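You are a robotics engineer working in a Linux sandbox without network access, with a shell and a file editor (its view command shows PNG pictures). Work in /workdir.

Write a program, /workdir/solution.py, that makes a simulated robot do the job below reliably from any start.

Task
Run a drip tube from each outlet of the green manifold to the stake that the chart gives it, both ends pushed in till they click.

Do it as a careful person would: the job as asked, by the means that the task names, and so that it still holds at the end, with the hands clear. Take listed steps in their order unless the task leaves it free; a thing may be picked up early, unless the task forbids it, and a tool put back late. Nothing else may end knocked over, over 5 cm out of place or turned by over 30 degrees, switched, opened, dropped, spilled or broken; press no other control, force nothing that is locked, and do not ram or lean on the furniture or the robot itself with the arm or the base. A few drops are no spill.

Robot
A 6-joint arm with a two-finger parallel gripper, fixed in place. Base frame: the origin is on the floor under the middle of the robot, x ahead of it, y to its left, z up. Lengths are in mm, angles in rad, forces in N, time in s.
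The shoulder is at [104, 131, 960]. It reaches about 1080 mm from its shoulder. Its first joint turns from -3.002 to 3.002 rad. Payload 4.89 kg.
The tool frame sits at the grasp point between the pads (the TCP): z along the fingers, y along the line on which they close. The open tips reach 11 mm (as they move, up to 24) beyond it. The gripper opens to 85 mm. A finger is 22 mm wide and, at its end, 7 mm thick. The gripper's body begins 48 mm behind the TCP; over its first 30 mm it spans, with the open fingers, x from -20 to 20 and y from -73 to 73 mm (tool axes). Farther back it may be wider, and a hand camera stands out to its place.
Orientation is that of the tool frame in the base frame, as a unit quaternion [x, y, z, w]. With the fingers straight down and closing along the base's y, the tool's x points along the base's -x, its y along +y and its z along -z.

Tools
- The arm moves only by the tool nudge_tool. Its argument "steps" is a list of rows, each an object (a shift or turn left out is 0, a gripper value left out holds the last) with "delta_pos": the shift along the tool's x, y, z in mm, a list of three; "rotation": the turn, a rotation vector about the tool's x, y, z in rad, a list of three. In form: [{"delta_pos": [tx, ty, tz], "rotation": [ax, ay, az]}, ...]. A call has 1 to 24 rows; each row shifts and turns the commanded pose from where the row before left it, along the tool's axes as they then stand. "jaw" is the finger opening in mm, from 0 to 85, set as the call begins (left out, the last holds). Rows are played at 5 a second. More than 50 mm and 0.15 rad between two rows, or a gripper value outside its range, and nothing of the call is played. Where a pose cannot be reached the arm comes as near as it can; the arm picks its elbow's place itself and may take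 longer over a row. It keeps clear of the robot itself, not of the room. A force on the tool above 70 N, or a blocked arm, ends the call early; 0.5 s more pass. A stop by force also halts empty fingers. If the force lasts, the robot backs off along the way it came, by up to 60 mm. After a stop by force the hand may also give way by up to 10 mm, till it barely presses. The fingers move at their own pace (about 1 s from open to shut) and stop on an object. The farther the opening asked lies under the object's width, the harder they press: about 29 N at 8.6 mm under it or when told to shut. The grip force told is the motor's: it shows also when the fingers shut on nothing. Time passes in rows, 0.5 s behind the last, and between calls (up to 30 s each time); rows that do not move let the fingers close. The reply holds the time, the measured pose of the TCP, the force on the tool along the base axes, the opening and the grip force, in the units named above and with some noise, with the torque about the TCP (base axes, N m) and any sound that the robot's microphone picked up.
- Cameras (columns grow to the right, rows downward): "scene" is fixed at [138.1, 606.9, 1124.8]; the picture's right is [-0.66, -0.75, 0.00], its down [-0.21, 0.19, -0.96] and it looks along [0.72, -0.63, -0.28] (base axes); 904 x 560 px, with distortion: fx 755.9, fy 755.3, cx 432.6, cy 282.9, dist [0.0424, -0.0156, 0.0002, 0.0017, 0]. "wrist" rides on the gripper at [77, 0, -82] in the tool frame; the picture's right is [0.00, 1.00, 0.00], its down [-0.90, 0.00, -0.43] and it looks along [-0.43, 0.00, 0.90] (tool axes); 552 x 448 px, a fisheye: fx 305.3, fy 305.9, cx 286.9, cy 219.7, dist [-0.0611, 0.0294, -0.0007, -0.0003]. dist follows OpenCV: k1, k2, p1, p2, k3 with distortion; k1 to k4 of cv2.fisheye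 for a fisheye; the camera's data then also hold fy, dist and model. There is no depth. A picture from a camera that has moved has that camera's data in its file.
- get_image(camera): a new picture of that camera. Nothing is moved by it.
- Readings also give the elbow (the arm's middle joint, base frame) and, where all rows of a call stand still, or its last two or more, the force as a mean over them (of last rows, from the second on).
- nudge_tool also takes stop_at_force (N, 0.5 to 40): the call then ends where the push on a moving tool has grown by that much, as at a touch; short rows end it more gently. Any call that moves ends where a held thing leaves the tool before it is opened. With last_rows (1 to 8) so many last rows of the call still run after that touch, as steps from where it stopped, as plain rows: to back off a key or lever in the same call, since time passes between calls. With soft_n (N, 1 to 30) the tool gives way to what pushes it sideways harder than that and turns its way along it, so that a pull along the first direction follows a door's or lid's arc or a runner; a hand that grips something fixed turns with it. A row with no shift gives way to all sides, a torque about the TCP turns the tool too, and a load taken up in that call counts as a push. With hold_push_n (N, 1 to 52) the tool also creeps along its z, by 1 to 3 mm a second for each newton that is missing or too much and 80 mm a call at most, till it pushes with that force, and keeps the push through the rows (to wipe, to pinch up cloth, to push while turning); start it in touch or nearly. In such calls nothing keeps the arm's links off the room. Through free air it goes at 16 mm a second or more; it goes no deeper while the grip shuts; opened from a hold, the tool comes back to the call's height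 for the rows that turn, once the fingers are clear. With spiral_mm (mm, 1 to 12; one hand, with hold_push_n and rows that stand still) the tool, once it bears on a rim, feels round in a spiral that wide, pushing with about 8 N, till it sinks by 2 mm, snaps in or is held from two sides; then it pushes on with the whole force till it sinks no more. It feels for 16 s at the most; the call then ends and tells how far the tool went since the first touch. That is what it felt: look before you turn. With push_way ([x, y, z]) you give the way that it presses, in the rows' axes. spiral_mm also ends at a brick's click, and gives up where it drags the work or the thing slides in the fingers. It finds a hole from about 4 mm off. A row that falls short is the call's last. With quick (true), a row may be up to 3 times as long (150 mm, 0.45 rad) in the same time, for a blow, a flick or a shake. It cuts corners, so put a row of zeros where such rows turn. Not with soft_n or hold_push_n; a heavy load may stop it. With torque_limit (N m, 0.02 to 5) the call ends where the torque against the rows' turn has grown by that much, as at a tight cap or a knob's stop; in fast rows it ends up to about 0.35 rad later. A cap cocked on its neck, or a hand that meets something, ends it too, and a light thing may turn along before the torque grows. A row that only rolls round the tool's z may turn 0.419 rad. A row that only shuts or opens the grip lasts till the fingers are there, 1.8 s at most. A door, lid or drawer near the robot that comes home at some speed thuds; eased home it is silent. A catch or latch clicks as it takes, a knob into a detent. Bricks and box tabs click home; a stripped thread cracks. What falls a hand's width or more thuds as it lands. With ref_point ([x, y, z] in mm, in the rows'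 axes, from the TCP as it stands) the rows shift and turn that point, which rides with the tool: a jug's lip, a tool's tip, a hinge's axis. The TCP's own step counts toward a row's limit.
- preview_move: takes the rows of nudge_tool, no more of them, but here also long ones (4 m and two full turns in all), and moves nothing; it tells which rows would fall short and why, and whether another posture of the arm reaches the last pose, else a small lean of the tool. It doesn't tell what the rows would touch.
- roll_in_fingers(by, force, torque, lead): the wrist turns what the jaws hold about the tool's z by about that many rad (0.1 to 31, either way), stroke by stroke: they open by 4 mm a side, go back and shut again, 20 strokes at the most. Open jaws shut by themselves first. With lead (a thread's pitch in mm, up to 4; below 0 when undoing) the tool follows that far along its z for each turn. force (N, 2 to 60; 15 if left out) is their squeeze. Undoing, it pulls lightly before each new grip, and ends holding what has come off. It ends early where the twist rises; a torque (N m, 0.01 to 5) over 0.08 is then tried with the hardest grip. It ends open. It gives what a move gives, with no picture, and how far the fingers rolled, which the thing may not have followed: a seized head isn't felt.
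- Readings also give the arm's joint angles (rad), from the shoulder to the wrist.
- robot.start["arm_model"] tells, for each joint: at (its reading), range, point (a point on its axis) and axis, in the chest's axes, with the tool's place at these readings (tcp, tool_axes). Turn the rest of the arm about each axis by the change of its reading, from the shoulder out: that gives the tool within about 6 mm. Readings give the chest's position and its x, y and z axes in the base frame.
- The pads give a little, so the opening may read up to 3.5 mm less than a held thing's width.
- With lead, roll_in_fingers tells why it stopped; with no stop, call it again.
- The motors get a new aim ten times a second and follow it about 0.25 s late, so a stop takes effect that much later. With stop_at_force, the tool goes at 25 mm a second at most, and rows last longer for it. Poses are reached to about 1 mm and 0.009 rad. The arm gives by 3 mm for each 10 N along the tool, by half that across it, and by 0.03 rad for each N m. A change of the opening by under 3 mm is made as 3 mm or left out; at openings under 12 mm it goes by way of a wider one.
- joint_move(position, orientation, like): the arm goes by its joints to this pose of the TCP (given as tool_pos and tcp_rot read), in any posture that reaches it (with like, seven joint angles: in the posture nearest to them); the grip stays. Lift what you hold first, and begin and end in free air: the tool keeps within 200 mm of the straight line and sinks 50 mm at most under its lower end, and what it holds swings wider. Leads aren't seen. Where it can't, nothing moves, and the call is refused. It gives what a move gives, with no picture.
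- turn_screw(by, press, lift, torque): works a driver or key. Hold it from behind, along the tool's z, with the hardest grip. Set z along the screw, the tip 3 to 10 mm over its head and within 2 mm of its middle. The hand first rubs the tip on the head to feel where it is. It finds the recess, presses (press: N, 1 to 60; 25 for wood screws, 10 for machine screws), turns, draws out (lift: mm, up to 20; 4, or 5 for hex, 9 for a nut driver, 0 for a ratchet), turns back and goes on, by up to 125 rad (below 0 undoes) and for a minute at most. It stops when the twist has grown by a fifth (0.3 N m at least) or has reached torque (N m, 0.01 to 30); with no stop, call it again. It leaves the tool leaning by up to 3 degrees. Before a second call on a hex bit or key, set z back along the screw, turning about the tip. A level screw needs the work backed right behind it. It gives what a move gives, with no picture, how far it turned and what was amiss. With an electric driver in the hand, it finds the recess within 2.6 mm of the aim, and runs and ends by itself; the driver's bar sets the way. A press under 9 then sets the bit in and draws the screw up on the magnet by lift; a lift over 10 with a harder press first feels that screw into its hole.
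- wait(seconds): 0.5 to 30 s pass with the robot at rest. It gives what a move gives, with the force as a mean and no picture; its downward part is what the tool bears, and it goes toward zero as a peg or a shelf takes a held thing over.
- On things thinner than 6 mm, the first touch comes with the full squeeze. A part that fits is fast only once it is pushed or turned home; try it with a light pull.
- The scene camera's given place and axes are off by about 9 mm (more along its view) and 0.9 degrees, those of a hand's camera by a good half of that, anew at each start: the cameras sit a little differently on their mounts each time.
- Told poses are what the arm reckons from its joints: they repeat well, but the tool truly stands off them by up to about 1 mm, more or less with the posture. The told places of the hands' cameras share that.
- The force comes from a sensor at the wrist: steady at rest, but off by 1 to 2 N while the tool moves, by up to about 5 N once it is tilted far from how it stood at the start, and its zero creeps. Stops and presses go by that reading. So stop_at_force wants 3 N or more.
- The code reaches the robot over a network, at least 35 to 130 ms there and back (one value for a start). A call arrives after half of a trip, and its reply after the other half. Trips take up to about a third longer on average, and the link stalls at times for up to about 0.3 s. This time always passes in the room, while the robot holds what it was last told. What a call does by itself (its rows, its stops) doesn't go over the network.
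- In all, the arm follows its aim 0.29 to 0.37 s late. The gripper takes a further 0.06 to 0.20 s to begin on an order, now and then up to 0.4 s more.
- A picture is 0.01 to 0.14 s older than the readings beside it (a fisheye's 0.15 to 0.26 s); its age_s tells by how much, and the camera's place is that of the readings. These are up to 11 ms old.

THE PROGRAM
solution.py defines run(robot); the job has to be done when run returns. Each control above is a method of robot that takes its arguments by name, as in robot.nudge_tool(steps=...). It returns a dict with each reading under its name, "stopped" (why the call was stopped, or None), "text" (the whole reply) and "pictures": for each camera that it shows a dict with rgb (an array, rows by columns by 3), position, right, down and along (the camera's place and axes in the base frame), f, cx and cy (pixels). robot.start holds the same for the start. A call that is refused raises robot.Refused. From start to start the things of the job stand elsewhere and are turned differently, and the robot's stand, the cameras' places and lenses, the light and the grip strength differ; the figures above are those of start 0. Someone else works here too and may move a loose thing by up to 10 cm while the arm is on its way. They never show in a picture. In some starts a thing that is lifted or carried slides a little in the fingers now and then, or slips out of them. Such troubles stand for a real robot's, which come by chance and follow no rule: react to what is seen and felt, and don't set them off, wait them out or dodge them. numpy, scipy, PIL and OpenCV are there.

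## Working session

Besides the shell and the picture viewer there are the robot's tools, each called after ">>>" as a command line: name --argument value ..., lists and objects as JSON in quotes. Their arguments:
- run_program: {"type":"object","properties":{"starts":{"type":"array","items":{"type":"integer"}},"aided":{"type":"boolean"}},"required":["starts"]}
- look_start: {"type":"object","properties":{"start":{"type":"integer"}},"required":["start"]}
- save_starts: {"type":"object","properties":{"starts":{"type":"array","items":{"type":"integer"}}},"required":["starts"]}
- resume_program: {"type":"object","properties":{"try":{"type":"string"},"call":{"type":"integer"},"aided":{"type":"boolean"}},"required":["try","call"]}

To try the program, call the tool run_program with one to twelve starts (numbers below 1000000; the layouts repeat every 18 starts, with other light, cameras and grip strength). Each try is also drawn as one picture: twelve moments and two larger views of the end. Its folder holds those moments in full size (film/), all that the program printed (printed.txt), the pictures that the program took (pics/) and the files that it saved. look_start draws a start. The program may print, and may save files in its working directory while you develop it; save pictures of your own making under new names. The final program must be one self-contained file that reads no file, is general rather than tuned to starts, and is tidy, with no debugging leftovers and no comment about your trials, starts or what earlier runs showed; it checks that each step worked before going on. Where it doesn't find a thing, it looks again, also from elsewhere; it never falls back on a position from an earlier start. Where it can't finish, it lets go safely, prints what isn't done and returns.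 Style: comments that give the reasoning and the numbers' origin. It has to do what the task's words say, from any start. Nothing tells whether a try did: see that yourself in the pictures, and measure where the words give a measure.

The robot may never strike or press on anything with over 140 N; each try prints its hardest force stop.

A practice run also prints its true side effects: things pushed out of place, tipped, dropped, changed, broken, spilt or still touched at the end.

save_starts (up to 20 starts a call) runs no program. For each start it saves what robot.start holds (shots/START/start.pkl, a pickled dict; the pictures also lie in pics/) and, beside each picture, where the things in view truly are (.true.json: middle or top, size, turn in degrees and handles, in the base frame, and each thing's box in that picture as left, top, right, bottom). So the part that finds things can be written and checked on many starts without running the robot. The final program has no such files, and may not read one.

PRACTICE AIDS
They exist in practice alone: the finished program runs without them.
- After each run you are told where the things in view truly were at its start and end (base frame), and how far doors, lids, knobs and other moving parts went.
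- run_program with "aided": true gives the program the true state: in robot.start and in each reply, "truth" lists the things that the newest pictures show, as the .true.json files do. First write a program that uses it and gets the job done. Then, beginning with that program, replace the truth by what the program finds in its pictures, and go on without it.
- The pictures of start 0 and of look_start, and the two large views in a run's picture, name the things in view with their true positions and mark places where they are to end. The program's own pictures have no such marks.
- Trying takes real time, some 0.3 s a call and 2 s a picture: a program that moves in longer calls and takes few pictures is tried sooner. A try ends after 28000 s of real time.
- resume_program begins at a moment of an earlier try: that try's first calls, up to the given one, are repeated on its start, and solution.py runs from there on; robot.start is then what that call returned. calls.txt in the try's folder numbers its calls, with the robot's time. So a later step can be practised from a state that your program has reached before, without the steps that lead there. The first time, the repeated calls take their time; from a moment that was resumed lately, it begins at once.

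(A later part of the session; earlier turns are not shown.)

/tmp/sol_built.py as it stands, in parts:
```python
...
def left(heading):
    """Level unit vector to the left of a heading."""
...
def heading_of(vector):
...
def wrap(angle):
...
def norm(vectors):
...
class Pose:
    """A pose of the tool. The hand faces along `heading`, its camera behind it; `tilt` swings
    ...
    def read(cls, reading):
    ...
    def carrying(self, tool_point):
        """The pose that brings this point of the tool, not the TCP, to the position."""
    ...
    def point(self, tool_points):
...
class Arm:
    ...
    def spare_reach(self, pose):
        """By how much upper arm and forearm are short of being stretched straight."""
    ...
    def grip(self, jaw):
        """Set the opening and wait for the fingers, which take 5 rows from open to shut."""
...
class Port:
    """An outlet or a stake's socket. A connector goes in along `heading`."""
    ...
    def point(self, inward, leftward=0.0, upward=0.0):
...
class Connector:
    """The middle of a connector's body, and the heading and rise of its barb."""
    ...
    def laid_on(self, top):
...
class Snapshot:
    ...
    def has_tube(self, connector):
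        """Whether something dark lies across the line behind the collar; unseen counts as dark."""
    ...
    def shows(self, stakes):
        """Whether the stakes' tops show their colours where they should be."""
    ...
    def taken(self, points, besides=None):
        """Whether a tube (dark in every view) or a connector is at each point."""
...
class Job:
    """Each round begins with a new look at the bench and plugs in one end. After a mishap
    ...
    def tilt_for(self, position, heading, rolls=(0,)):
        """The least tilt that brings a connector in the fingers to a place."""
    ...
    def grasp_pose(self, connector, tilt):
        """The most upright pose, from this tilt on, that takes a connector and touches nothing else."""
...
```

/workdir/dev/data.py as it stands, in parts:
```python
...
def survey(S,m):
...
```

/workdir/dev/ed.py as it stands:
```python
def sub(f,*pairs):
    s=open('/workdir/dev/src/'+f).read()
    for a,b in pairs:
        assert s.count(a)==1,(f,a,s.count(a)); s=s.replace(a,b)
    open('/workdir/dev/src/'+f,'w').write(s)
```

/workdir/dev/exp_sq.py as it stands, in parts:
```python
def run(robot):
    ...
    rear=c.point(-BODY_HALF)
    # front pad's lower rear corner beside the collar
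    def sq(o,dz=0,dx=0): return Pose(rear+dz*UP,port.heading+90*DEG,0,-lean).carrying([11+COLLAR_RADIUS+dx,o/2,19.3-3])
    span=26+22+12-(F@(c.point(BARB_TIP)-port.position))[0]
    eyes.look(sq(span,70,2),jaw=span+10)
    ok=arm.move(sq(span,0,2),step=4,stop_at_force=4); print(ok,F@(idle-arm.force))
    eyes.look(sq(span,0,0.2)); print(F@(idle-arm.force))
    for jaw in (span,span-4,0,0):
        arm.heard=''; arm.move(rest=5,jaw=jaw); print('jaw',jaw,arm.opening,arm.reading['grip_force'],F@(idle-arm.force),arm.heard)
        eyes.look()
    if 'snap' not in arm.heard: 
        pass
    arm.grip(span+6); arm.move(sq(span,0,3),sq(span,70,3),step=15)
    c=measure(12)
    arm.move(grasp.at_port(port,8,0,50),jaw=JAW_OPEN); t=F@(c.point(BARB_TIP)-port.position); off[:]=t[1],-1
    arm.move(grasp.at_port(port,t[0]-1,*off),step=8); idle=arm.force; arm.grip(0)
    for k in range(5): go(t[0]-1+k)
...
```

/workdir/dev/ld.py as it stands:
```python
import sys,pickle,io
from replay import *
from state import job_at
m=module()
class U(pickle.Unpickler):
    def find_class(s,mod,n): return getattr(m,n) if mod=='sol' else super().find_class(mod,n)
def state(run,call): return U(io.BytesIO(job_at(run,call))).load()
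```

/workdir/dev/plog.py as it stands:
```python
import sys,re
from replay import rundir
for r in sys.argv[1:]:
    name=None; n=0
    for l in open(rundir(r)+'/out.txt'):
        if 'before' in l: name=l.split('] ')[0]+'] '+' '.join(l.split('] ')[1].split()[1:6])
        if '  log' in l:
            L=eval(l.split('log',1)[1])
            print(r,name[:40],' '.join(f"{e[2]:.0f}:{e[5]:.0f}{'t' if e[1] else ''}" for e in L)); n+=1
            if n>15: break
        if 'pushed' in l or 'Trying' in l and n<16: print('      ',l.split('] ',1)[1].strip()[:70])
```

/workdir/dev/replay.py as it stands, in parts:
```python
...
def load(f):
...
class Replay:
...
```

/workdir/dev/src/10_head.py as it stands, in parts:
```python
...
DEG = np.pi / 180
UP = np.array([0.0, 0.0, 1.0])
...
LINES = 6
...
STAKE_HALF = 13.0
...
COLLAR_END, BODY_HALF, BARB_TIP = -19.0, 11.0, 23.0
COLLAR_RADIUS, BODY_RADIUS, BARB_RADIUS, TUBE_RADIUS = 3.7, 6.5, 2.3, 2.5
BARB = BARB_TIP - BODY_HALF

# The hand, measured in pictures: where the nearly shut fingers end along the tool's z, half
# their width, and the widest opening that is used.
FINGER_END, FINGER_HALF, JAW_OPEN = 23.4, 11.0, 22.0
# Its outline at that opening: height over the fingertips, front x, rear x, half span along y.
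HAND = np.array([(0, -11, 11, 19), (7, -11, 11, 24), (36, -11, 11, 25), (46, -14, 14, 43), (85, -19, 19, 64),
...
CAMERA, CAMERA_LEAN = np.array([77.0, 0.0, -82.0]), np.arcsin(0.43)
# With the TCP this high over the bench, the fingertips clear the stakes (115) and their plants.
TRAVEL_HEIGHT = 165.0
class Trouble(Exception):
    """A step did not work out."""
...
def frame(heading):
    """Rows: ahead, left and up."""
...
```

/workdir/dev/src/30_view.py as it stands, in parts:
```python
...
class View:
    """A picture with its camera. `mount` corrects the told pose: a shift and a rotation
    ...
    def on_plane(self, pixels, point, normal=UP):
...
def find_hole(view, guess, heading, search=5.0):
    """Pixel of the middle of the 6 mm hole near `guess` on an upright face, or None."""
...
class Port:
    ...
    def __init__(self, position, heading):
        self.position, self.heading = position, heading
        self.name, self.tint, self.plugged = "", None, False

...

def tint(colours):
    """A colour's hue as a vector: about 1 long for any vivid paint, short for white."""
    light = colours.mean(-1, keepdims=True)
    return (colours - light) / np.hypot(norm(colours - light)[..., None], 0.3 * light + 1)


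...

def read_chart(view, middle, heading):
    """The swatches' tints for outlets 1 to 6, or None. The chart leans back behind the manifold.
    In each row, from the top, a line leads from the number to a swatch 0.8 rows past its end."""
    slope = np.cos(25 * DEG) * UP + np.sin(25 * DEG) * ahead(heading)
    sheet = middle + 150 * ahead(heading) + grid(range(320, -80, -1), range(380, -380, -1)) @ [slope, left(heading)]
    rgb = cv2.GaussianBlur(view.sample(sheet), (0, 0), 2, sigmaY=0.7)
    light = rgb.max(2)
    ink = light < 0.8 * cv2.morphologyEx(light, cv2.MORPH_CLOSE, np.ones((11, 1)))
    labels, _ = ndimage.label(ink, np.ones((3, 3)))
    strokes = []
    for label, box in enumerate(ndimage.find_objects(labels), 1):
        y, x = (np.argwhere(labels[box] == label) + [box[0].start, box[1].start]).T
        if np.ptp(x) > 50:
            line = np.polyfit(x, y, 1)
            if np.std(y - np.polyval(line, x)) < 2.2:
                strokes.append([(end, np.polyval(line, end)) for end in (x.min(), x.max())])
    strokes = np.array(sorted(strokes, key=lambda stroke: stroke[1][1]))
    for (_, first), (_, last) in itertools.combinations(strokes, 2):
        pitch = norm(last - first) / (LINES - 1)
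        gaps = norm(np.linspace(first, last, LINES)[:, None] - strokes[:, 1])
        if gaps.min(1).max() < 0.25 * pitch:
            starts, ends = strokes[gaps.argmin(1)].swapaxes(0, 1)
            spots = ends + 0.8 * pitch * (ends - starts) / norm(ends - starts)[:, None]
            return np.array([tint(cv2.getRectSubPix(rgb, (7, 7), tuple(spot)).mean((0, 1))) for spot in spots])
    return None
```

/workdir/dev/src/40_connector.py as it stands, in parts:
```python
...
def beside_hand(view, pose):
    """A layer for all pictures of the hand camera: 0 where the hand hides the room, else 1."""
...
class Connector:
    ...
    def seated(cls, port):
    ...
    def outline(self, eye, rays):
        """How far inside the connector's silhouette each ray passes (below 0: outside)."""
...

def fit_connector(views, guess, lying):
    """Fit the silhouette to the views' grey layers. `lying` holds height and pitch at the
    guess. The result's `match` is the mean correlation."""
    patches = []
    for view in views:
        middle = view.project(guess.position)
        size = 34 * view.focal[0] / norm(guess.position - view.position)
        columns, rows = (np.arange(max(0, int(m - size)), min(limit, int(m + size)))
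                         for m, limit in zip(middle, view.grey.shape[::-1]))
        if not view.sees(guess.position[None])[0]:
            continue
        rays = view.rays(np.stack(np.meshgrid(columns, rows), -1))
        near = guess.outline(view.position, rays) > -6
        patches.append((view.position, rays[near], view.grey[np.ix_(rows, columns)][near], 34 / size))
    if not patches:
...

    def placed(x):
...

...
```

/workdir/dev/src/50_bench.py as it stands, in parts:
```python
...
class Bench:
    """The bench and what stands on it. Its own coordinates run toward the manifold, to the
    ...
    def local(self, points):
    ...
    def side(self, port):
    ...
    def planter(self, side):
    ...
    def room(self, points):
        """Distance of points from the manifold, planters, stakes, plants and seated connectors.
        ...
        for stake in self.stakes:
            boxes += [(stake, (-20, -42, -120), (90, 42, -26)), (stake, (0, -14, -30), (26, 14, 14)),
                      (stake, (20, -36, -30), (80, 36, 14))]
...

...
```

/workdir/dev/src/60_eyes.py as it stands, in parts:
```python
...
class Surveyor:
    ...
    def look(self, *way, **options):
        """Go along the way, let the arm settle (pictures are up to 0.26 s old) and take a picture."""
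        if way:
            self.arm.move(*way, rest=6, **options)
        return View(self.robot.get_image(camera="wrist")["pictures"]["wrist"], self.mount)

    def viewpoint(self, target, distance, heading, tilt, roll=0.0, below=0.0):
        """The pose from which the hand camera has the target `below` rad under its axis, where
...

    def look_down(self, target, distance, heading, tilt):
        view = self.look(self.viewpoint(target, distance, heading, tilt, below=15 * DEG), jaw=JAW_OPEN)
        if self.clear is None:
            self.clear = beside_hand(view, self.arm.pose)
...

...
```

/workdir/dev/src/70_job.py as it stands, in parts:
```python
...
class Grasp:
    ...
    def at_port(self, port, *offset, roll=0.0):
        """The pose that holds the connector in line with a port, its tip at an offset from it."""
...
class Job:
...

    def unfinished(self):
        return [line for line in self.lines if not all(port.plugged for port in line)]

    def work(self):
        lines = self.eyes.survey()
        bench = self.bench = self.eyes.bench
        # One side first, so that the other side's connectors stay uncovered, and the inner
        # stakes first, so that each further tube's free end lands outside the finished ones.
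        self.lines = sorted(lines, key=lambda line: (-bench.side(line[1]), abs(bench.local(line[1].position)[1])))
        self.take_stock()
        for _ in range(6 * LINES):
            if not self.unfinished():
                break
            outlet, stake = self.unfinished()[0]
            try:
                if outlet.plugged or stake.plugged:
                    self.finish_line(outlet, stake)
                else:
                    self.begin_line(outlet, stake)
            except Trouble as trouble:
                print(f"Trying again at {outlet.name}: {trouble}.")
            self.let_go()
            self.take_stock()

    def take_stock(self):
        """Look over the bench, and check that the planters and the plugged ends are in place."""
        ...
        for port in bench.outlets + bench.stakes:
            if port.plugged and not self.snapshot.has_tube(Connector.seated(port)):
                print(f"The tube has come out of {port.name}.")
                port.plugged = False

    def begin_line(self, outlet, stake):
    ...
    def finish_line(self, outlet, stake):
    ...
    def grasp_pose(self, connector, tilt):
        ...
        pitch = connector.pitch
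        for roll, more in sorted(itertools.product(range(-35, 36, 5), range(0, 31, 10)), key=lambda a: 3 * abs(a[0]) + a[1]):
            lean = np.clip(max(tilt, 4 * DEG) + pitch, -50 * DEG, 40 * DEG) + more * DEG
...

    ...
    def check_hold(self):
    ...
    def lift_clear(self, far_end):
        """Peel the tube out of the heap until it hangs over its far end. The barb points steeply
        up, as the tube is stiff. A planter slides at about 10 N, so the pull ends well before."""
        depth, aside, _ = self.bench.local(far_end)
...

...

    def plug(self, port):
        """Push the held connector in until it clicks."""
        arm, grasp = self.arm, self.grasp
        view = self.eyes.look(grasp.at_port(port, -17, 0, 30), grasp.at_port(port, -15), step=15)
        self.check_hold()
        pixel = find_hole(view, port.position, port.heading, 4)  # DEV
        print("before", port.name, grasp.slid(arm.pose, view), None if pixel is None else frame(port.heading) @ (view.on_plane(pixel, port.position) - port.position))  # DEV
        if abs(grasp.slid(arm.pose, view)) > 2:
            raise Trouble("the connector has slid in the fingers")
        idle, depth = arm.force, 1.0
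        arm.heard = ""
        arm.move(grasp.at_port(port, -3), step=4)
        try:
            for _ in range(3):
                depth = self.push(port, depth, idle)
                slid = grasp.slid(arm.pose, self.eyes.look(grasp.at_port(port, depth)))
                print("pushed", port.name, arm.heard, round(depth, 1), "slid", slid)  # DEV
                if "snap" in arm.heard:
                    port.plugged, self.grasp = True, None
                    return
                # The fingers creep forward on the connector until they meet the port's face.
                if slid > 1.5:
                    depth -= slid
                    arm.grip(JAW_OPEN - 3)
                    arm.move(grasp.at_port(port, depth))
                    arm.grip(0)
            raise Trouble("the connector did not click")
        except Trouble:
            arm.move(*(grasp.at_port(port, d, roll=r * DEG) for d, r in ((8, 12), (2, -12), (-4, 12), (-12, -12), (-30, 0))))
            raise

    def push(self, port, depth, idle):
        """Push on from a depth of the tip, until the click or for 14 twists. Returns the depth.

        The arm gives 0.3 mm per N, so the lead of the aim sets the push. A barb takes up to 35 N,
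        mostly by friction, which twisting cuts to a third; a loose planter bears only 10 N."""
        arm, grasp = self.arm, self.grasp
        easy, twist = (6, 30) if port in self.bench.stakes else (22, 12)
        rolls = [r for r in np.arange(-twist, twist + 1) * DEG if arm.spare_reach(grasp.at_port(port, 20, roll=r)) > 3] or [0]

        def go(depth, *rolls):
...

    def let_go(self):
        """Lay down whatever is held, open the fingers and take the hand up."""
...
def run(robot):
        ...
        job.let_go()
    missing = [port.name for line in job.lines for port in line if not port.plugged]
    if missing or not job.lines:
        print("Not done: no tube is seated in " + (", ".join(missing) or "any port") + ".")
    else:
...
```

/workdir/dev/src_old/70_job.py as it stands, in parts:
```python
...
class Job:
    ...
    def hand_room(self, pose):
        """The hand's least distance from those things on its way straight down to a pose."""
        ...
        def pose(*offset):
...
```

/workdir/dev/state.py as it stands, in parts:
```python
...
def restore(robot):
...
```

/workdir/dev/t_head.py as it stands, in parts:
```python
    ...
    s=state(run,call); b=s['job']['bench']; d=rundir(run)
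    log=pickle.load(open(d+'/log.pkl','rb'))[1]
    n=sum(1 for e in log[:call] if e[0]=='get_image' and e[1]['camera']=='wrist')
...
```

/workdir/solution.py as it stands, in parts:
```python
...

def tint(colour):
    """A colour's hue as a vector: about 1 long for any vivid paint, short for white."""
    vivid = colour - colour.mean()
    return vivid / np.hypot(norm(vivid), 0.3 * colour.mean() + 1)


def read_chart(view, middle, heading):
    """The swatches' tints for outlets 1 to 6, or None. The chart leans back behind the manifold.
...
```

View /tmp/o.png

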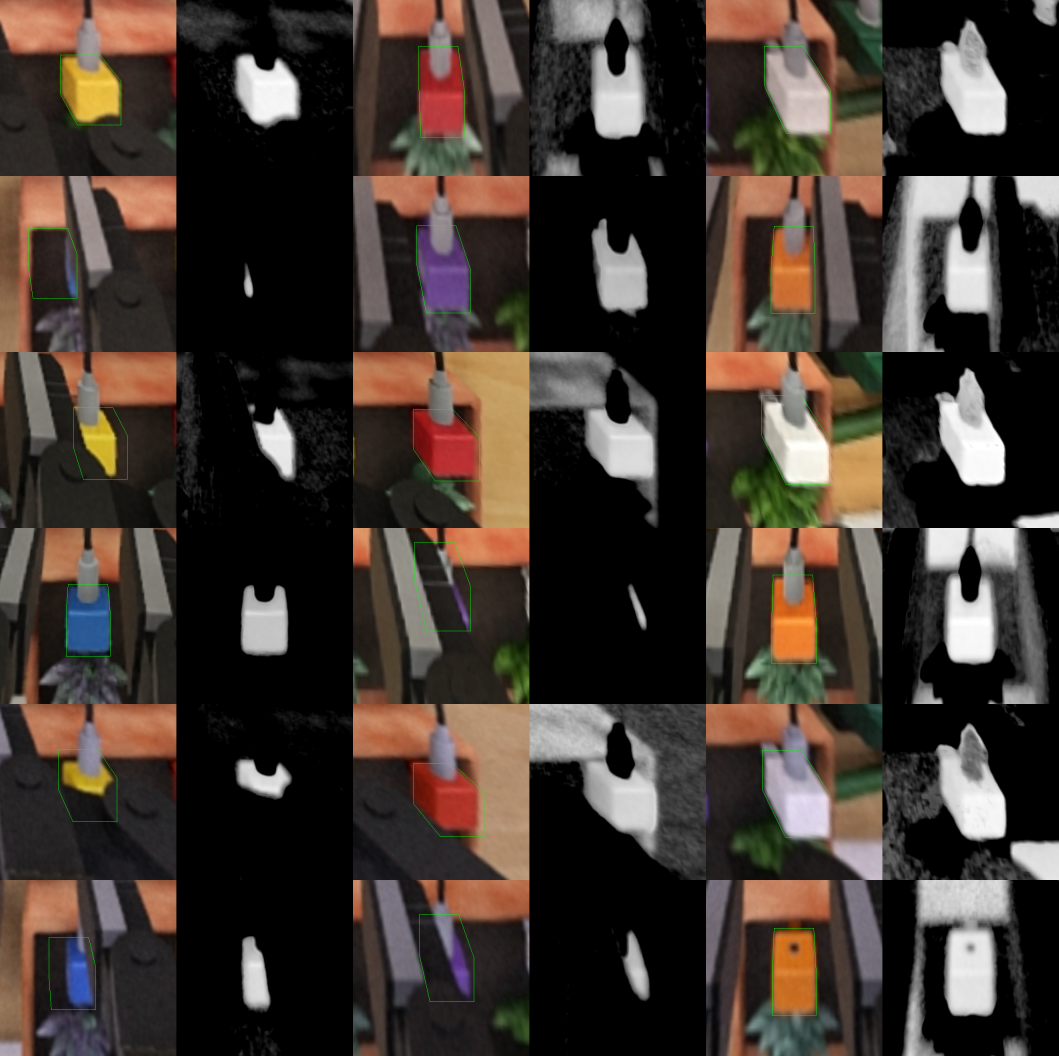

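```bash
cd /workdir/dev; python3 - <<'E'
s=open('src/30_view.py').read()
a=s.index('def tint('); b=s.index('def read_chart')
s=s[:a]+'''def tint(colour):
    """A colour's hue as a vector: about 1 long for any vivid paint, short for white."""
    vivid = colour - colour.mean()
    return vivid / np.hypot(norm(vivid), 0.3 * colour.mean() + 1)


'''+s[b:]
open('src/30_view.py','w').write(s)
import pickle,glob,numpy as np
for d in sorted(glob.glob('../runs/01[0179]_*')):
    log=pickle.load(open(d+'/log.pkl','rb'))[1]
    print(d,np.percentile([r['grip_force'] for n,k,r in log if r.get('grip_force',0)>15],[10,50,90]))
E
python3 plog.py 17_0 17_2 17_11 | grep -v "^   " | cut -c1-230; cat t_choose.py; ls ../shots
```

```text
17_0 [c65 p26 148s] outlet 4 -0.75 [0.65 0.04 2:2 4:3 6:4 7:7 8:10 10:11 12:11 13:14
17_0 [c108 p37 226s] the stake of line 4 2:1 5:4 6:5 6:5 6:10 8:2t 10:5t 11:3t 13:4t 14:4t 16:5t 16:4t 18:2t 20:2t 23:-0t
17_0 [c108 p37 226s] the stake of line 4 20:4 22:4 22:4 24:4 24:4 26:4 26:4 28:4 28:5 30:4
17_0 [c175 p48 368s] the stake of line 4 2:0 5:2 7:2 8:4 10:4 12:4 14:4 15:4 16:4 17:4 19:4 20:4
17_0 [c175 p48 368s] the stake of line 4 20:5 22:5 22:4 23:5 25:5 26:4 27:5 28:4 28:5
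17_0 [c175 p48 368s] the stake of line 4 29:4 30:5 30:5 32:5 34:4 36:3 36:5 38:5
17_0 [c248 p61 490s] the stake of line 4 2:1 4:2 7:2 8:5 9:4 10:4 11:5 12:5 13:4 14:5 15:5 16:5 17:6 18:6 19:4t 21:3t
17_0 [c248 p61 490s] the stake of line 4 22:4 24:5 25:4 26:4 27:4 28:6 29:4
17_0 [c248 p61 490s] the stake of line 4 30:5 32:3 34:2 35:5 35:5 35:6 35:6 37:0t 37:-0t 37:3t 39:1t
17_2 [c100 p35 257s] outlet 4 -0.5 [0.46 0.02 2:3 3:7 6:8 6:13 6:17 8:20 8:21 8:26 11:16t 11:21
17_2 [c145 p46 344s] the stake of line 4 3:2 4:3 6:5 8:4 9:7 9:4t 13:1t 15:-1t 15:6
17_2 [c191 p56 464s] outlet 1 -0.5 [-0.05 -0. 2:1 3:3 6:4 7:7 8:10 10:10 12:9 12:14
17_2 [c233 p67 544s] the stake of line 1 2:2 3:6 5:0t 6:2t 8:9t 8:7t 9:8t 10:7t 10:7t 10:6t 11:5t 12:7t 13:5t 13:9
17_2 [c284 p77 694s] outlet 2 0.0 [ 0.04 3:2 4:5 6:5 7:8 8:10 10:9 12:10 12:14
17_2 [c326 p88 772s] the stake of line 2 2:3 3:7 5:3t 6:4t 8:4t 9:4t 11:6t 12:3t 15:4t 17:2t 19:4t 21:4t
17_2 [c326 p88 772s] the stake of line 2 22:6 23:6 25:3t 27:3t 29:3t 31:1t
17_2 [c326 p88 772s] the stake of line 2 31:6 33:4t 36:1t 37:3t 40:3t
17_11 [c89 p34 202s] outlet 4 0.0 [ 0.03 2:2 4:4 6:4 7:7 8:11 11:6 12:8
17_11 [c130 p45 279s] the stake of line 4 2:3 3:8 3:8t 4:6t 4:7t 7:-1t 7:5t 8:8t 8:8t 8:7t 9:9t 9:9t 9:9t 10:10t 10:10t 11:10t
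17_11 [c130 p45 279s] the stake of line 4 9:10 10:8t 10:9t 11:10t 11:10t 11:11t 12:10t 12:12t 13:10t 13:11t 14:12t 14:10t 15:10t 15:9t 17:6t
17_11 [c130 p45 279s] the stake of line 4 16:7 17:6t 17:8t 18:9t 18:10t 21:-0t 23:-0t 25:1t 27:1t
17_11 [c221 p62 538s] the stake of line 4 2:2 4:3 7:3 8:3 11:3 13:2 15:3 17:3 19:3 20:3
17_11 [c267 p72 629s] the stake of line 4 3:2 5:3 6:3 9:3 11:3 12:3 14:4 17:3 18:3 21:2
17_11 [c312 p82 719s] the stake of line 4 2:1 4:3 6:3 9:2 10:2 13:2 15:3 17:3 19:2 21:2
17_11 [c358 p92 809s] the stake of line 4 2:0 5:3 6:3 8:3 11:4 13:4 16:3 16:4 19:3 20:2
17_11 [c403 p102 899s] the stake of line 4 3:1 4:4 7:3 9:4 10:3 13:3 14:3 17:3 19:3 22:3
17_11 [c448 p112 989s] the stake of line 4 1:2 4:3 6:3 9:3 10:4 12:3 15:3 16:3 19:3 20:3
17_11 [c493 p122 1078s] the stake of line 4 3:1 4:4 7:4 8:4 11:3 13:4 15:3 17:4 18:4 20:4
17_11 [c538 p132 1167s] the stake of line 4 2:1 4:4 7:3 9:3 11:4 13:3 15:4 16:3 19:3 20:3
17_11 [c615 p152 1323s] the stake of line 4 3:1 4:3 6:3 8:3 10:2 12:2 14:4 14:5 16:6 16:6 17:4t 18:4t 19:7t 19:7t 21:0t
17_11 [c615 p152 1323s] the stake of line 4 20:10 22:5t 22:8t 23:7t 23:8t 24:9t 24:10t 24:9t 24:11t 25:13t 25:12t 25:12t 26:14t 26:13t 26:14t
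17_11 [c615 p152 1323s] the stake of line 4 25:11 25:12t 26:12t 26:13t 26:14t 26:14t 27:16t 27:16t 27:16t 28:16t 30:11t 31:8t 31:11
17_11 [c701 p164 1555s] outlet 1 -0.5 [-0.26 - 2:1 3:7 3:10 6:11 6:16 7:20 7:22 7:25 8:23t 11:17t 11:21
from t_map import *
for run in sys.argv[1:]:
    for k,(p,b,views) in enumerate(maps(run)):
        if k not in (0,1,4,6): continue
        t=time.time(); b.find_edge(views); j=m.Job(Replay(run)); j.bench=j.eyes.bench=b; j.snapshot=m.Snapshot(b,views)
        if k==1: j.far_end(b.outlets[0]); continue
        c,f=j.choose_tube(); t1=time.time()
        print(run,p,b.local(j.open_spot(c).position),[b.local(j.landing_spot(b.outlets[i],s).position).round()[:2] for i,s in ((3,1),(2,-1))],t1-t,time.time()-t1)
        if k==0:
            print([round(j.tilt_for(q.point(-5),q.heading,(-.21,.21))/m.DEG) for q in b.outlets+b.stakes])
            print([(*b.local(c.position)[:2].round(),(lambda p:p and (round(p.tilt/m.DEG),round(p.roll/m.DEG)))(j.grasp_pose(c,0))) for c in j.snapshot.loose])
0
1
10
11
12
13
14
15
16
17
2
3
4
5
6
7
8
9Traceback (most recent call last):
  File "<stdin>", line 14, in <module>
    return _quantile_unchecked(
        a, q, axis, out, overwrite_input, method, keepdims, weights)
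    return _ureduce(a,
                    func=_quantile_ureduce_func,
    ...<5 lines>...
                    overwrite_input=overwrite_input,
                    method=method)
    r = func(a, **kwargs)
    result = _quantile(arr,
                       quantiles=q,
    ...<2 lines>...
                       out=out,
                       weights=wgt)
    slices_having_nans = np.isnan(arr[-1, ...])
                                  ~~~^^^^^^^^^
IndexError: index -1 is out of bounds for axis 0 with size 0
```

```bash
cd /workdir/dev; python3 - <<'E'
import pickle,glob,numpy as np
for d in sorted(glob.glob('../runs/01[017]_*')):
    log=pickle.load(open(d+'/log.pkl','rb'))[1]
    g=[r['grip_force'] for n,k,r in log if r.get('grip_force',0)>15]
    if g: print(d,np.percentile(g,[10,50,90]))
E
cat t_map.py | head -40; python3 - <<'E'
import sys; sys.path.insert(0,'/workdir/dev')
from ed import sub
sub('50_bench.py',('(stake, (-20, -42, -120), (90, 42, -26))','(stake, (-1, -43, -120), (90, 43, -21))'))
E
cat > t_hem.py <<'E'
from ld import *
import data,json
for S in range(18):
    d=data.survey(S,m); outs=[m.Port(d.middle+m.left(d.heading)*36*(2.5-k),d.heading) for k in range(6)]
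    b=m.Bench(outs); b.stakes=d.stakes; b.edge=-330
    for st in b.stakes:
        row=sorted((s.position for s in b.planter(b.side(st))),key=lambda p:b.local(p)[1]); st.heading=m.heading_of(row[-1]-row[0])-np.pi/2
    j=m.Job(Replay('17_7')); j.bench=b
    T=json.load(open(glob.glob(f'../shots/{S}/pics/*scene*.true.json')[0]))['things']
    out=[]
    for i,t in enumerate(T):
        if t['name']=='drip tube':
            row=[]
            for c in T[i+1:i+3]:
                if c['name']!='tube connector': continue
                p=np.array(c['centre']); cs=np.array(t['corners']); e=cs[m.norm(cs-p).argmin()]
                con=m.Connector(p,m.heading_of(p-e)).laid_on(b.top); g=j.grasp_pose(con,0)
                row.append((*b.local(p)[:2].round().astype(int),round(m.wrap(con.heading-b.heading)/m.DEG),round(float(b.room(con.position))),g and (round(g.tilt/m.DEG),round(g.roll/m.DEG))))
            if any(r[-1] is None or r[-1][1] or r[-1][0]>20 for r in row): out.append(row)
    print(S,[round(j.tilt_for(q.point(-5),q.heading,(-.21,.21))/m.DEG) for q in b.stakes],[round(j.tilt_for(q.point(-5),q.heading,(-.35,.35))/m.DEG) for q in b.stakes]); [print('     ',r) for r in out]
E
python3 t_hem.py
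```

```text
../runs/011_start0 [28.4  28.75 29.1 ]
../runs/011_start17 [65.3 65.8 66.1]
../runs/011_start2 [40.4 40.8 41.2]
../runs/011_start9 [26.4 26.8 27.2]
../runs/017_start0 [28.4 28.8 29.1]
../runs/017_start11 [60.3 60.7 61.1]
../runs/017_start17 [65.3 65.7 66.1]
../runs/017_start2 [40.4 40.8 41.2]
../runs/017_start4 [55.3 55.7 56.1]
../runs/017_start7 [86.3 86.7 87.1]
from data import *
import time,sys
m=module("exp_probe.py")
def maps(run):
    d=rundir(run); L=open(d+'/out.txt').read().splitlines(); fs=picfiles(d,'wrist')
    a=nums([l for l in L if '] adjust' in l][-1].split('] ',1)[1]); mount=np.r_[a[:3],a[3:6]*np.pi/180]
    a=nums(L[4].split('] ',1)[1]); mid,h=a[:3],a[3]*np.pi/180
    b=m.Bench([m.Port(mid+v*m.left(h),h) for v in np.linspace(90,-90,6)]); b.stakes=[m.Port(b.place(p),h) for p in a[4:22].reshape(6,3)]
    for row in (b.stakes[:3],b.stakes[3:]):
        for s in row: s.heading=m.heading_of(row[0].position-row[-1].position)-np.pi/2
    start,log=pickle.load(open(d+'/log.pkl','rb')); clear=None
    wood=b.place(m.grid(range(-290,-40,10),range(-550,550,10),0))
    names='red yellow blue white purple orange'.split()
    for l in L:
        if '] plug' in l:
            w=l.split('] plug ')[1].split(); (b.outlets[int(w[1])-1] if w[0]=='outlet' else b.stakes[names.index(w[0])]).plugged=True
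        if '] map' in l:
            c,p=nums(l.split(']')[0])[:2].astype(int); pics=[load(f) for f in fs[p-4:p+1]]
            if clear is None: clear=m.beside_hand(m.View(pics[-1],mount),m.Pose.read(log[c-2][2]))
            yield p,b,[m.BenchView(q,mount,wood,clear) for q in pics]
if __name__=='__main__':
  for run in sys.argv[1:]:
    for k,(p,b,views) in enumerate(maps(run)):
        t=time.time(); b.find_edge(views); s=m.Snapshot(b,views); t1=time.time()
        ports=[q for q in b.outlets+b.stakes if q.plugged]
        seated=[m.Connector(q.point(-11),q.heading) for q in ports]; allc=s.loose+seated
        nm=[str(tuple(b.local(c.position).round().astype(int))).replace(' ','') for c in s.loose]+[('o%d'%(b.outlets.index(q)+1) if q in b.outlets else 'RYBWPO'[b.stakes.index(q)]) for q in ports]
        out=[]
        for i,c in enumerate(allc):
            if (k==0 and b.local(c.position)[1]>0) or nm[i][0]=='o':
                f=s.trace(c,allc); o=np.argsort(f); out.append(f'{nm[i]}>{nm[o[0]]} {f[o[0]]:.1f}/{f[o[1]]:.0f}')
        print(run,p,b.edge,len(s.loose),f'{t1-t:.1f}s {(time.time()-t1)/max(1,len(out)):.1f}s','; '.join(out),flush=True)
0 [22, 13, 5, 4, 4, 4] [27, 16, 8, 4, 4, 4]
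      [(-117, 193, 88, 117, (4, 0)), (-85, -266, -95, 58, (4, 5))]
      [(-122, 383, 133, 169, (4, 0)), (-25, -37, -107, 25, (4, 35))]
1 [5, 4, 4, 4, 4, 4] [7, 4, 4, 4, 4, 4]
      [(-152, 349, 102, 161, (4, 0)), (-39, -99, -74, 39, (4, 10))]
2 [4, 4, 4, 4, 4, 4] [4, 4, 4, 4, 4, 4]
      [(-100, 227, 88, 77, (4, 0)), (-74, -227, -65, 46, (24, 5))]
3 [7, 4, 4, 4, 4, 9] [11, 4, 4, 4, 5, 13]
      [(-33, 111, 77, 33, (4, -15)), (-61, -350, -91, 54, (4, 10))]
      [(-59, 345, 86, 72, (4, 0)), (-29, -110, -88, 29, (4, 20))]
4 [22, 13, 7, 4, 4, 6] [26, 17, 9, 4, 4, 10]
      [(-20, 282, 91, 36, (4, -20)), (-19, -180, -92, 18, None)]
      [(-38, 149, 72, 38, (4, -10)), (-72, -298, -75, 71, (14, 0))]
5 [26, 18, 12, 4, 4, 4] [29, 21, 14, 4, 4, 4]
      [(-149, 376, 107, 165, (4, 0)), (-55, -63, -122, 55, (4, 5))]
      [(0, 207, 67, 35, (24, -10)), (-68, -241, -85, 45, (4, 15))]
6 [4, 4, 4, 4, 4, 13] [4, 4, 4, 4, 4, 25]
      [(-45, 343, 74, 54, (14, -5)), (-154, -102, -96, 128, (4, 0))]
7 [23, 11, 4, 4, 4, 4] [28, 16, 6, 4, 4, 4]
      [(-36, 94, 85, 36, (4, -15)), (-89, -363, -111, 77, (4, 10))]
8 [4, 4, 4, 4, 4, 4] [4, 4, 4, 4, 4, 4]
      [(-47, 121, 82, 47, (14, -5)), (-107, -337, -95, 97, (4, 0))]
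      [(-49, 328, 82, 62, (4, -5)), (-116, -130, -98, 92, (4, 0))]
      [(-125, 141, 143, 125, (4, 0)), (-68, -280, -95, 54, (4, 15))]
9 [4, 4, 4, 4, 4, 4] [8, 4, 4, 4, 4, 4]
      [(-14, 149, 71, 34, (4, -20)), (-164, -266, -100, 141, (4, 0))]
      [(-104, 193, 77, 104, (4, 0)), (-84, -263, -88, 61, (4, 5))]
10 [4, 4, 4, 4, 4, 4] [4, 4, 4, 4, 4, 4]
      [(-41, 322, 67, 17, (34, -30)), (-121, -124, -91, 119, (4, 0))]
      [(-54, 153, 80, 22, (24, -5)), (-92, -306, -88, 90, (4, 0))]
11 [7, 4, 4, 4, 4, 4] [11, 4, 4, 4, 4, 5]
      [(-73, 243, 87, 45, (4, -15)), (-173, -197, -77, 148, (4, 0))]
      [(-87, 187, 93, 59, (4, -5)), (-58, -274, -86, 40, (4, 20))]
12 [4, 4, 4, 4, 4, 4] [4, 4, 4, 4, 4, 4]
      [(-68, 296, 106, 62, (4, -10)), (-111, -159, -91, 109, (4, 0))]
      [(-50, 149, 79, 50, (4, -5)), (-16, -296, -64, 13, None)]
13 [4, 4, 4, 4, 4, 4] [4, 4, 4, 4, 4, 4]
      [(-25, 96, 84, 25, (4, -20)), (-61, -365, -94, 27, (4, 25))]
14 [4, 4, 4, 4, 4, 4] [4, 4, 4, 4, 4, 5]
15 [5, 4, 4, 4, 4, 6] [9, 4, 4, 4, 4, 11]
      [(-47, 88, 86, 47, (14, -5)), (-89, -371, -110, 84, (4, 5))]
      [(-45, 162, 79, 31, (24, -5)), (-117, -294, -100, 106, (4, 0))]
16 [4, 4, 4, 4, 4, 4] [4, 4, 4, 4, 4, 4]
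      [(-23, 131, 83, 23, (4, -20)), (-97, -325, -97, 90, (4, 0))]
17 [4, 4, 4, 4, 4, 4] [4, 4, 4, 4, 4, 4]
      [(-106, 332, 96, 104, (4, 0)), (-36, -125, -80, 35, (14, 10))]
      [(-196, 231, 106, 196, (4, 0)), (-23, -191, -50, 22, (34, 5))]
      [(1, 196, 75, 7, None), (-88, -245, -83, 88, (4, 0))]
```

```bash
cd /workdir/dev; cp -r src src_017; python3 - <<'E'
from ed import sub
s=open('src/70_job.py').read()
a=s.index('    def plug(self, port):'); b=s.index('    def let_go(self):')
s=s[:a]+'''    def plug(self, port):
        """Push the held connector in until it clicks; into a stake, at least until it holds."""
        arm, grasp = self.arm, self.grasp
        view = self.eyes.look(grasp.at_port(port, -17, 0, 30), grasp.at_port(port, -15), step=15)
        self.check_hold()
        pixel = find_hole(view, port.position, port.heading, 4)  # DEV
        print("before", port.name, grasp.slid(arm.pose, view), None if pixel is None else frame(port.heading) @ (view.on_plane(pixel, port.position) - port.position))  # DEV
        if abs(grasp.slid(arm.pose, view)) > 2:
            raise Trouble("the connector has slid in the fingers")
        idle, aim = arm.force, np.zeros(3)
        arm.heard = ""
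        arm.move(grasp.at_port(port, -3), step=4)
        for _ in range(3):
            depth = self.push(port, aim, idle)
            view = self.eyes.look(grasp.at_port(port, *aim))
            slid = grasp.slid(arm.pose, view)
            print("pushed", port.name, arm.heard, round(depth, 1), "slid", slid, aim, frame(port.heading) @ (idle - arm.force))  # DEV
            clicked, holds = "snap" in arm.heard, depth - max(0, slid - 1) > FIRST_RIDGE
            if clicked or (holds and port in self.bench.stakes):
                port.plugged, port.clicked, self.grasp = True, clicked, None
                return
            if not holds:
                break
            # The fingers creep forward on the connector until they meet the port's face.
            if slid > 1.5:
                aim[0] -= slid
                arm.grip(JAW_OPEN - 3)
                arm.move(grasp.at_port(port, *aim))
                arm.grip(0)
        arm.move(*(grasp.at_port(port, depth, *aim[1:], roll=roll * DEG) for depth, roll in ((6, 10), (2, -10), (-2, 0), (-30, 0))))
        raise Trouble("the connector did not go in")

    def push(self, port, aim, idle):
        """Advance `aim`, the tip's offset from the port, until the barb clicks or sticks, and then
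        take the push off. Returns the last depth at which the port pushed back.

        The barb's first ridge takes up to 16 N and its second up to 35 N, of which slow twisting
        saves more than half. The manifold is screwed down, but a planter slides from 14 N on."""
        arm, grasp, axes = self.arm, self.grasp, frame(port.heading)
        loose = port in self.bench.stakes
        easy, most, twist, deepest = (7, 10.5, 20, BARB + 1) if loose else (22, 36, 12, BARB + 8)
        rolls = [roll for roll in np.arange(-twist, twist + 1, 2) * DEG
                 if roll == 0 or (arm.spare_reach(grasp.at_port(port, 20, roll=roll)) > 3
                                  and self.bench.hand_room(grasp.at_port(port, 8, roll=roll)) > 3)]
        twists, force, tip, firm = 0, 0.0, 0.0, 0.0
        log = []  # DEV
        while "snap" not in arm.heard and twists < (24 if tip > 2 else 3) and tip < deepest:
            twisting = force > easy
            aim[0] += np.clip(GIVE * (most - force), -0.5, 0.7 if twisting else 1.0 if force > easy - 4 else 2.0)
            way = (rolls[0], rolls[-1], 0) if twisting else (0,)
            arm.move(*(grasp.at_port(port, *aim, roll=roll) for roll in way), turn_step=0.06, rest=3)
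            self.check_hold()
            tip = (arm.pose.point(grasp.tip) - port.position) @ axes[0]
            force, *across = axes @ (idle - arm.force)
            log.append((round(aim[0], 1), int(twisting), *(axes @ (arm.pose.point(grasp.tip) - port.position)).round(1), *(axes @ (idle - arm.force)).round(1)))  # DEV
            # The hand yields to the hole, which lines the barb up.
            aim[1:] -= np.clip(0.15 * np.array(across), -0.5, 0.5) * (force > 2)
            firm = tip if force > 7 else firm
            # Twisting makes a planter creep, so it is cut short once the barb holds.
            twists += twisting * (3 if loose and tip > FIRST_RIDGE + 1 else 1)
        print("  log", log, "#", round(rolls[0] / DEG), round(rolls[-1] / DEG))  # DEV
        if "snap" in arm.heard:
            # The click comes up to a millimetre before the shoulder meets the face.
            aim[0] = max(aim[0], tip + 2.5)
            arm.move(grasp.at_port(port, *aim), rest=3)
        aim[0] -= GIVE * (idle - arm.force) @ axes[0]
        return firm

    def astride(self, rear, heading, gap=0.0, twist=0.0):
        """The pose with one finger at a half-seated connector's rear face, `gap` beside its collar,
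        and the other behind the stake's head. The hand leans as little as its reach allows.
        Leaning lifts the far finger, so the hand goes deeper, to keep 6 mm of that pad on the head."""
        for lean, side in itertools.product(np.arange(8, 27) * DEG, (1, -1)):
            deeper = max(3, 6 + SPAN * np.sin(lean) - STAKE_HALF * np.cos(lean))
            corner = np.array([FINGER_HALF + COLLAR_RADIUS, side * SPAN / 2, SPAN_FINGER_END - deeper])
            if self.arm.spare_reach(Pose(rear, heading + side * np.pi / 2, 0, -side * lean).carrying(corner + 60 * UP)) > 8:
                break
        return Pose(rear, heading + side * np.pi / 2, twist, -side * lean).carrying(corner + [gap, 0, 0])

    def squeeze(self, stake):
        """Press a stiff connector home between the fingers, so that the planter bears no push."""
        arm, heading = self.arm, stake.heading
        connector = Connector(stake.point(FIRST_RIDGE + 2 - BARB_TIP), heading)
        view = self.eyes.look_at_bench(self.astride(connector.point(-BODY_HALF), heading).carrying(60 * UP), SPAN + 7)
        for _ in range(2):
            connector = fit_connector([view], connector, True, 3)
        rear = connector.point(-BODY_HALF)
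        print("squeeze", stake.name, frame(heading) @ (rear - stake.position), round((connector.heading - heading) / DEG, 1), round(connector.match, 2), "lean", round(arm.aim.roll / DEG))  # DEV
        if connector.match < 0.6 or norm(rear - stake.point(-2 * BODY_HALF)) > 20:
            raise Trouble("the connector was not found in its stake")
        beside = self.astride(rear, heading, 2)
        if not arm.move(beside.carrying(25 * UP), beside, step=4, stop_at_force=4):
            raise Trouble("the hand met something on its way down")
        arm.move(self.astride(rear, heading))
        self.eyes.look(arm.aim)  # DEV
        arm.heard = ""
        arm.grip(SPAN - 5)
        arm.grip(0)
        for twist in (6, 10, 14, 14):
            print("  squeezed", arm.opening, arm.reading["grip_force"], arm.heard, arm.force)  # DEV
            self.eyes.look()  # DEV
            if "snap" in arm.heard or arm.opening < SPAN - 10:
                break
            arm.move(*(self.astride(rear, heading, 0, way * twist * DEG) for way in (1, -1, 0)), turn_step=0.06, rest=3)
        arm.grip(SPAN + 2)
        arm.move(beside)
        stake.clicked = "snap" in arm.heard
        if not stake.clicked:
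            raise Trouble("the connector did not click")

'''+s[b:]
open('src/70_job.py','w').write(s)
sub('70_job.py',
('''    def unfinished(self):
        return [line for line in self.lines if not all(port.plugged for port in line)]

''','''    def unfinished(self):
        """The lines still to do. Those that lack only a squeeze come last, since a planter that
        the fingers have shifted slides more easily than before."""
        return sorted((line for line in self.lines if not all(port.clicked for port in line)),
                      key=lambda line: all(port.plugged for port in line))

'''),
('''        self.take_stock()
        for _ in range(6 * LINES):
            if not self.unfinished():
                break
            outlet, stake = self.unfinished()[0]
            try:
                if outlet.plugged or stake.plugged:
                    self.finish_line(outlet, stake)
                else:
                    self.begin_line(outlet, stake)
            except Trouble as trouble:
                print(f"Trying again at {outlet.name}: {trouble}.")
            self.let_go()
            self.take_stock()
''','''        self.do_rounds()

    def do_rounds(self):
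        setbacks = 0
        for _ in range(8 * LINES):
            self.take_stock()
            if not self.unfinished() or setbacks == 7:
                break
            outlet, stake = self.unfinished()[0]
            try:
                if outlet.plugged and stake.plugged:
                    self.squeeze(stake)
                elif outlet.plugged or stake.plugged:
                    self.finish_line(outlet, stake)
                else:
                    self.begin_line(outlet, stake)
                setbacks = 0
            except Trouble as trouble:
                print(f"Setback on the line from {outlet.name}: {trouble}.")
                setbacks += 1
            self.let_go()
'''),
('''not self.snapshot.has_tube(Connector.seated(port)):
                print(f"The tube has come out of {port.name}.")
                port.plugged = False''','''not self.snapshot.has_tube(Connector.seated(port)) and self.eyes.is_open(port):
                print(f"The tube has come out of {port.name}.")
                port.plugged = port.clicked = False'''),
('range(-35, 36, 5)','range(-20, 21, 5)'),
('A planter slides at about 10 N, so','A planter slides from 14 N on, so'),
('for port in line if not port.plugged]\n    if missing','for port in line if not port.clicked]\n    if missing'),
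('no tube is seated in ','no tube has clicked into '),
)
sub('30_view.py',('self.name, self.tint, self.plugged = "", None, False','self.name, self.tint = "", None\n        self.plugged = self.clicked = False'))
sub('40_connector.py',
('def fit_connector(views, guess, lying):','def fit_connector(views, guess, lying, up_to=np.inf):'),
('''    guess. The result's `match` is the mean correlation."""''','''    guess; what lies beyond `up_to` along its axis is left out. The result's `match` is the
    mean correlation."""'''),
('''        rays = view.rays(np.stack(np.meshgrid(columns, rows), -1))
        near = guess.outline(view.position, rays) > -6
''','''        pixels = np.stack(np.meshgrid(columns, rows), -1)
        rays, along = view.rays(pixels), (view.on_plane(pixels, guess.position) - guess.position) @ guess.axis
        near = (guess.outline(view.position, rays) > -6) & (along < up_to)
'''))
sub('60_eyes.py',
('''        return View(self.robot.get_image(camera="wrist")["pictures"]["wrist"], self.mount)''',
'''        reply = self.robot.get_image(camera="wrist")
        self.arm.heard += reply.get("heard", "")
        return View(reply["pictures"]["wrist"], self.mount)'''),
('''    def look_down(self, target, distance, heading, tilt):
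        view = self.look(self.viewpoint(target, distance, heading, tilt, below=15 * DEG), jaw=JAW_OPEN)
''','''    def is_open(self, port):
        """Whether a port's hole shows."""
        view = self.look(self.viewpoint(port.position, 250, port.heading, 25 * DEG, below=10 * DEG), jaw=85)
        print("is_open?", port.name)  # DEV
        return find_hole(view, port.position, port.heading, 15) is not None

    def look_down(self, target, distance, heading, tilt):
        return self.look_at_bench(self.viewpoint(target, distance, heading, tilt, below=15 * DEG), JAW_OPEN)

    def look_at_bench(self, pose, jaw):
        view = self.look(pose, jaw=jaw)
'''))
sub('10_head.py',
('BARB = BARB_TIP - BODY_HALF\n','''BARB = BARB_TIP - BODY_HALF
# This deep in a hole, the barb is past the first of its two ridges and stays by itself.
FIRST_RIDGE = 5.8
# From the rear face of a connector that is in so far to the back of the stake's head.
SPAN = BODY_HALF + BARB_TIP - FIRST_RIDGE + 2 * STAKE_HALF
'''),
('''# their width, and the widest opening that is used.
FINGER_END, FINGER_HALF, JAW_OPEN = 23.4, 11.0, 22.0
''','''# their width, and the opening with which a connector is taken. Opened to SPAN they are shorter.
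FINGER_END, FINGER_HALF, JAW_OPEN, SPAN_FINGER_END = 23.4, 11.0, 22.0, 19.3
'''),
('''# With the TCP this high''','''# The arm gives this many mm for each N of a level push.
GIVE = 0.3
# With the TCP this high'''))
E
cat > exp_sq2.py <<'E'
def run(robot):
    job=restore(robot); arm,eyes=job.arm,job.eyes
    for p in job.bench.outlets+job.bench.stakes: p.clicked=p.plugged
    eyes.clear=beside_hand(eyes.look(),arm.pose)
    port=job.unfinished()[0][1]
    job.plug(port); job.let_go()
    # emulate a weak grip: never ask for more than 4.3 mm under the width
    move=arm.move
    def weak(*a,**k):
        if k.get('jaw',99)<50: k['jaw']=49
        return move(*a,**k)
    arm.move=weak
    try: job.squeeze(port)
    except Trouble as t: print(t)
    job.let_go(); arm.move=move
    if not port.clicked: job.squeeze(port); job.let_go()
    print(eyes.is_open(port),eyes.is_open(job.unfinished()[0][1]),eyes.is_open(job.unfinished()[0][0]))
E
python3 state.py 17_11 130 exp_sq2.py
```

```text
76983
```

>>> resume_program --try "017_start11" --call 130

```text
start 11: the program ran to its end; ended at 436 s after 75 calls; force stops 0; side effects: none; picture: runs/028_start11/film.png
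truly, at the start (base frame, mm): drip tube middle [662.0, 102.0, 736.0]; tube connector middle [612.0, 325.0, 739.0], turned -163.0 degrees; tube connector middle [655.0, -125.0, 739.0], turned -4.0 degrees; drip tube middle [700.0, 99.0, 736.0]; tube connector middle [720.0, 327.0, 739.0], turned 0.0 degrees; tube connector middle [670.0, -127.0, 739.0], turned 4.0 degrees; drip tube middle [729.0, -48.0, 736.0]; tube connector middle [731.0, 180.0, 739.0], turned -12.0 degrees; tube connector middle [774.0, -273.0, 739.0], turned -163.0 degrees; drip tube middle [770.0, 102.0, 738.0]; tube connector middle [817.0, 325.0, 740.0], turned -109.0 degrees; tube connector middle [737.0, -120.0, 739.0], turned 22.0 degrees; drip tube middle [828.0, 38.0, 736.0]; tube connector middle [805.0, 268.0, 739.0], turned 48.0 degrees; tube connector middle [855.0, -191.0, 739.0], turned 118.0 degrees; drip tube middle [834.0, 152.0, 737.0]
truly, at the end (base frame, mm): drip tube middle [662.0, 102.0, 736.0]; tube connector middle [612.0, 325.0, 739.0], turned -163.0 degrees; tube connector middle [655.0, -125.0, 739.0], turned -3.0 degrees; drip tube middle [700.0, 99.0, 736.0]; tube connector middle [719.0, 328.0, 739.0], turned 1.0 degrees; tube connector middle [670.0, -127.0, 739.0], turned 0.0 degrees; drip tube middle [729.0, -48.0, 736.0]; tube connector middle [731.0, 180.0, 739.0], turned -11.0 degrees; tube connector middle [774.0, -273.0, 739.0], turned -164.0 degrees; drip tube middle [770.0, 102.0, 738.0]; tube connector middle [813.0, 325.0, 740.0], turned -8.0 degrees; tube connector middle [736.0, -120.0, 739.0], turned -170.0 degrees; drip tube middle [829.0, 38.0, 736.0]; tube connector middle [804.0, 268.0, 739.0], turned 22.0 degrees; tube connector middle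 [858.0, -191.0, 739.0], turned -179.0 degrees; drip tube middle [767.0, 167.0, 776.0]
```

```bash
cd /workdir/dev; cat ../runs/028*/out.txt
```

```text
[c3 p2 282s] before the stake of line 4 -1.0 [ 0.31 -0.01  0.  ]
[c31 p2 364s]   log [(2.0, 0, 1.8, 0.1, -1.7, 2.1, 0.4, 2.1), (4.0, 0, 2.5, 0.0, -1.3, 5.8, 1.7, 2.0), (5.0, 0, 2.8, -0.0, -1.4, 8.2, 0.7, 0.9), (5.7, 1, 3.6, -0.1, -1.6, 7.4, 1.4, 1.6), (6.4, 1, 3.9, -0.0, -1.6, 9.3, 0.8, 1.0), (6.8, 1, 5.9, 0.3, -1.7, 5.0, 0.7, 1.0), (7.8, 0, 5.9, 0.3, -1.7, 8.2, 2.2, -1.1), (8.4, 1, 6.5, 0.1, -1.6, 6.7, -0.9, 0.1), (9.4, 0, 6.5, 0.1, -1.6, 10.3, 0.9, -2.0), (9.5, 1, 6.9, 0.1, -1.6, 9.5, 0.1, 0.7), (9.8, 1, 6.9, -0.1, -1.7, 9.4, 0.2, 0.1), (10.1, 1, 7.2, -0.1, -1.6, 10.2, 0.5, 0.5), (10.2, 1, 7.2, -0.1, -1.7, 9.1, 1.2, 0.3), (10.6, 1, 7.4, -0.0, -1.6, 12.8, 1.3, -2.0), (10.1, 1, 7.4, -0.1, -1.6, 9.8, 0.8, 0.7), (10.3, 1, 7.4, -0.0, -1.7, 9.0, 0.2, 0.3)] # -20 20
[c33 p3 366s] pushed the stake of line 4  7.4 slid -1.0 [ 7.64 -1.82 -0.93] [ 0.85 -0.14  0.61]
[c38 p4 374s] squeeze the stake of line 4 [-25.6   -0.83   0.  ] 1.2 0.93 lean -8
[c44 p5 384s]   squeezed 53.2 22.8  [-0.43  2.54 -0.26]
[c46 p6 388s]   squeezed 52.8 20.7  [ 2.29 -0.78 -0.48]
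[c48 p7 391s]   squeezed 52.4 19.3  [ 1.54  0.1  -0.46]
[c50 p8 396s]   squeezed 52.4 18.8  [ 2.77 -0.68  1.  ]
[c54 p9 403s] the connector did not click
[c58 p10 408s] squeeze the stake of line 4 [-25.41  -2.52   0.  ] 0.2 0.94 lean -8
[c64 p11 422s]   squeezed 48.0 60.3 snap [2.65 0.25 1.96]
[c71 p13 431s] is_open? the stake of line 4
[c73 p14 434s] is_open? the stake of line 1
[c75 p15 436s] is_open? outlet 1
[c75 p15 436s] False True True
```

```bash
cd /workdir/dev; sed -n '1,2p;128,132p;160,172p' ../runs/028*/calls.txt | cut -c1-150; python3 mont.py 28 wrist 3 0.9 4 5 8 10 11 13
```

```text
1 2.8 s nudge_tool
2 2.9 s get_image
128 275.5 s get_image
129 278.8 s nudge_tool
130 278.8 s get_image
131 278.9 s get_image
132 281.9 s nudge_tool
160 362.8 s nudge_tool
161 364.1 s nudge_tool
162 366.1 s nudge_tool
163 366.1 s get_image
164 367.4 s nudge_tool
165 368.6 s nudge_tool
166 369.4 s nudge_tool
167 373.9 s nudge_tool
168 374.1 s get_image
169 377.9 s nudge_tool
170 378.8 s nudge_tool
171 380.8 s nudge_tool
172 380.9 s get_image
```

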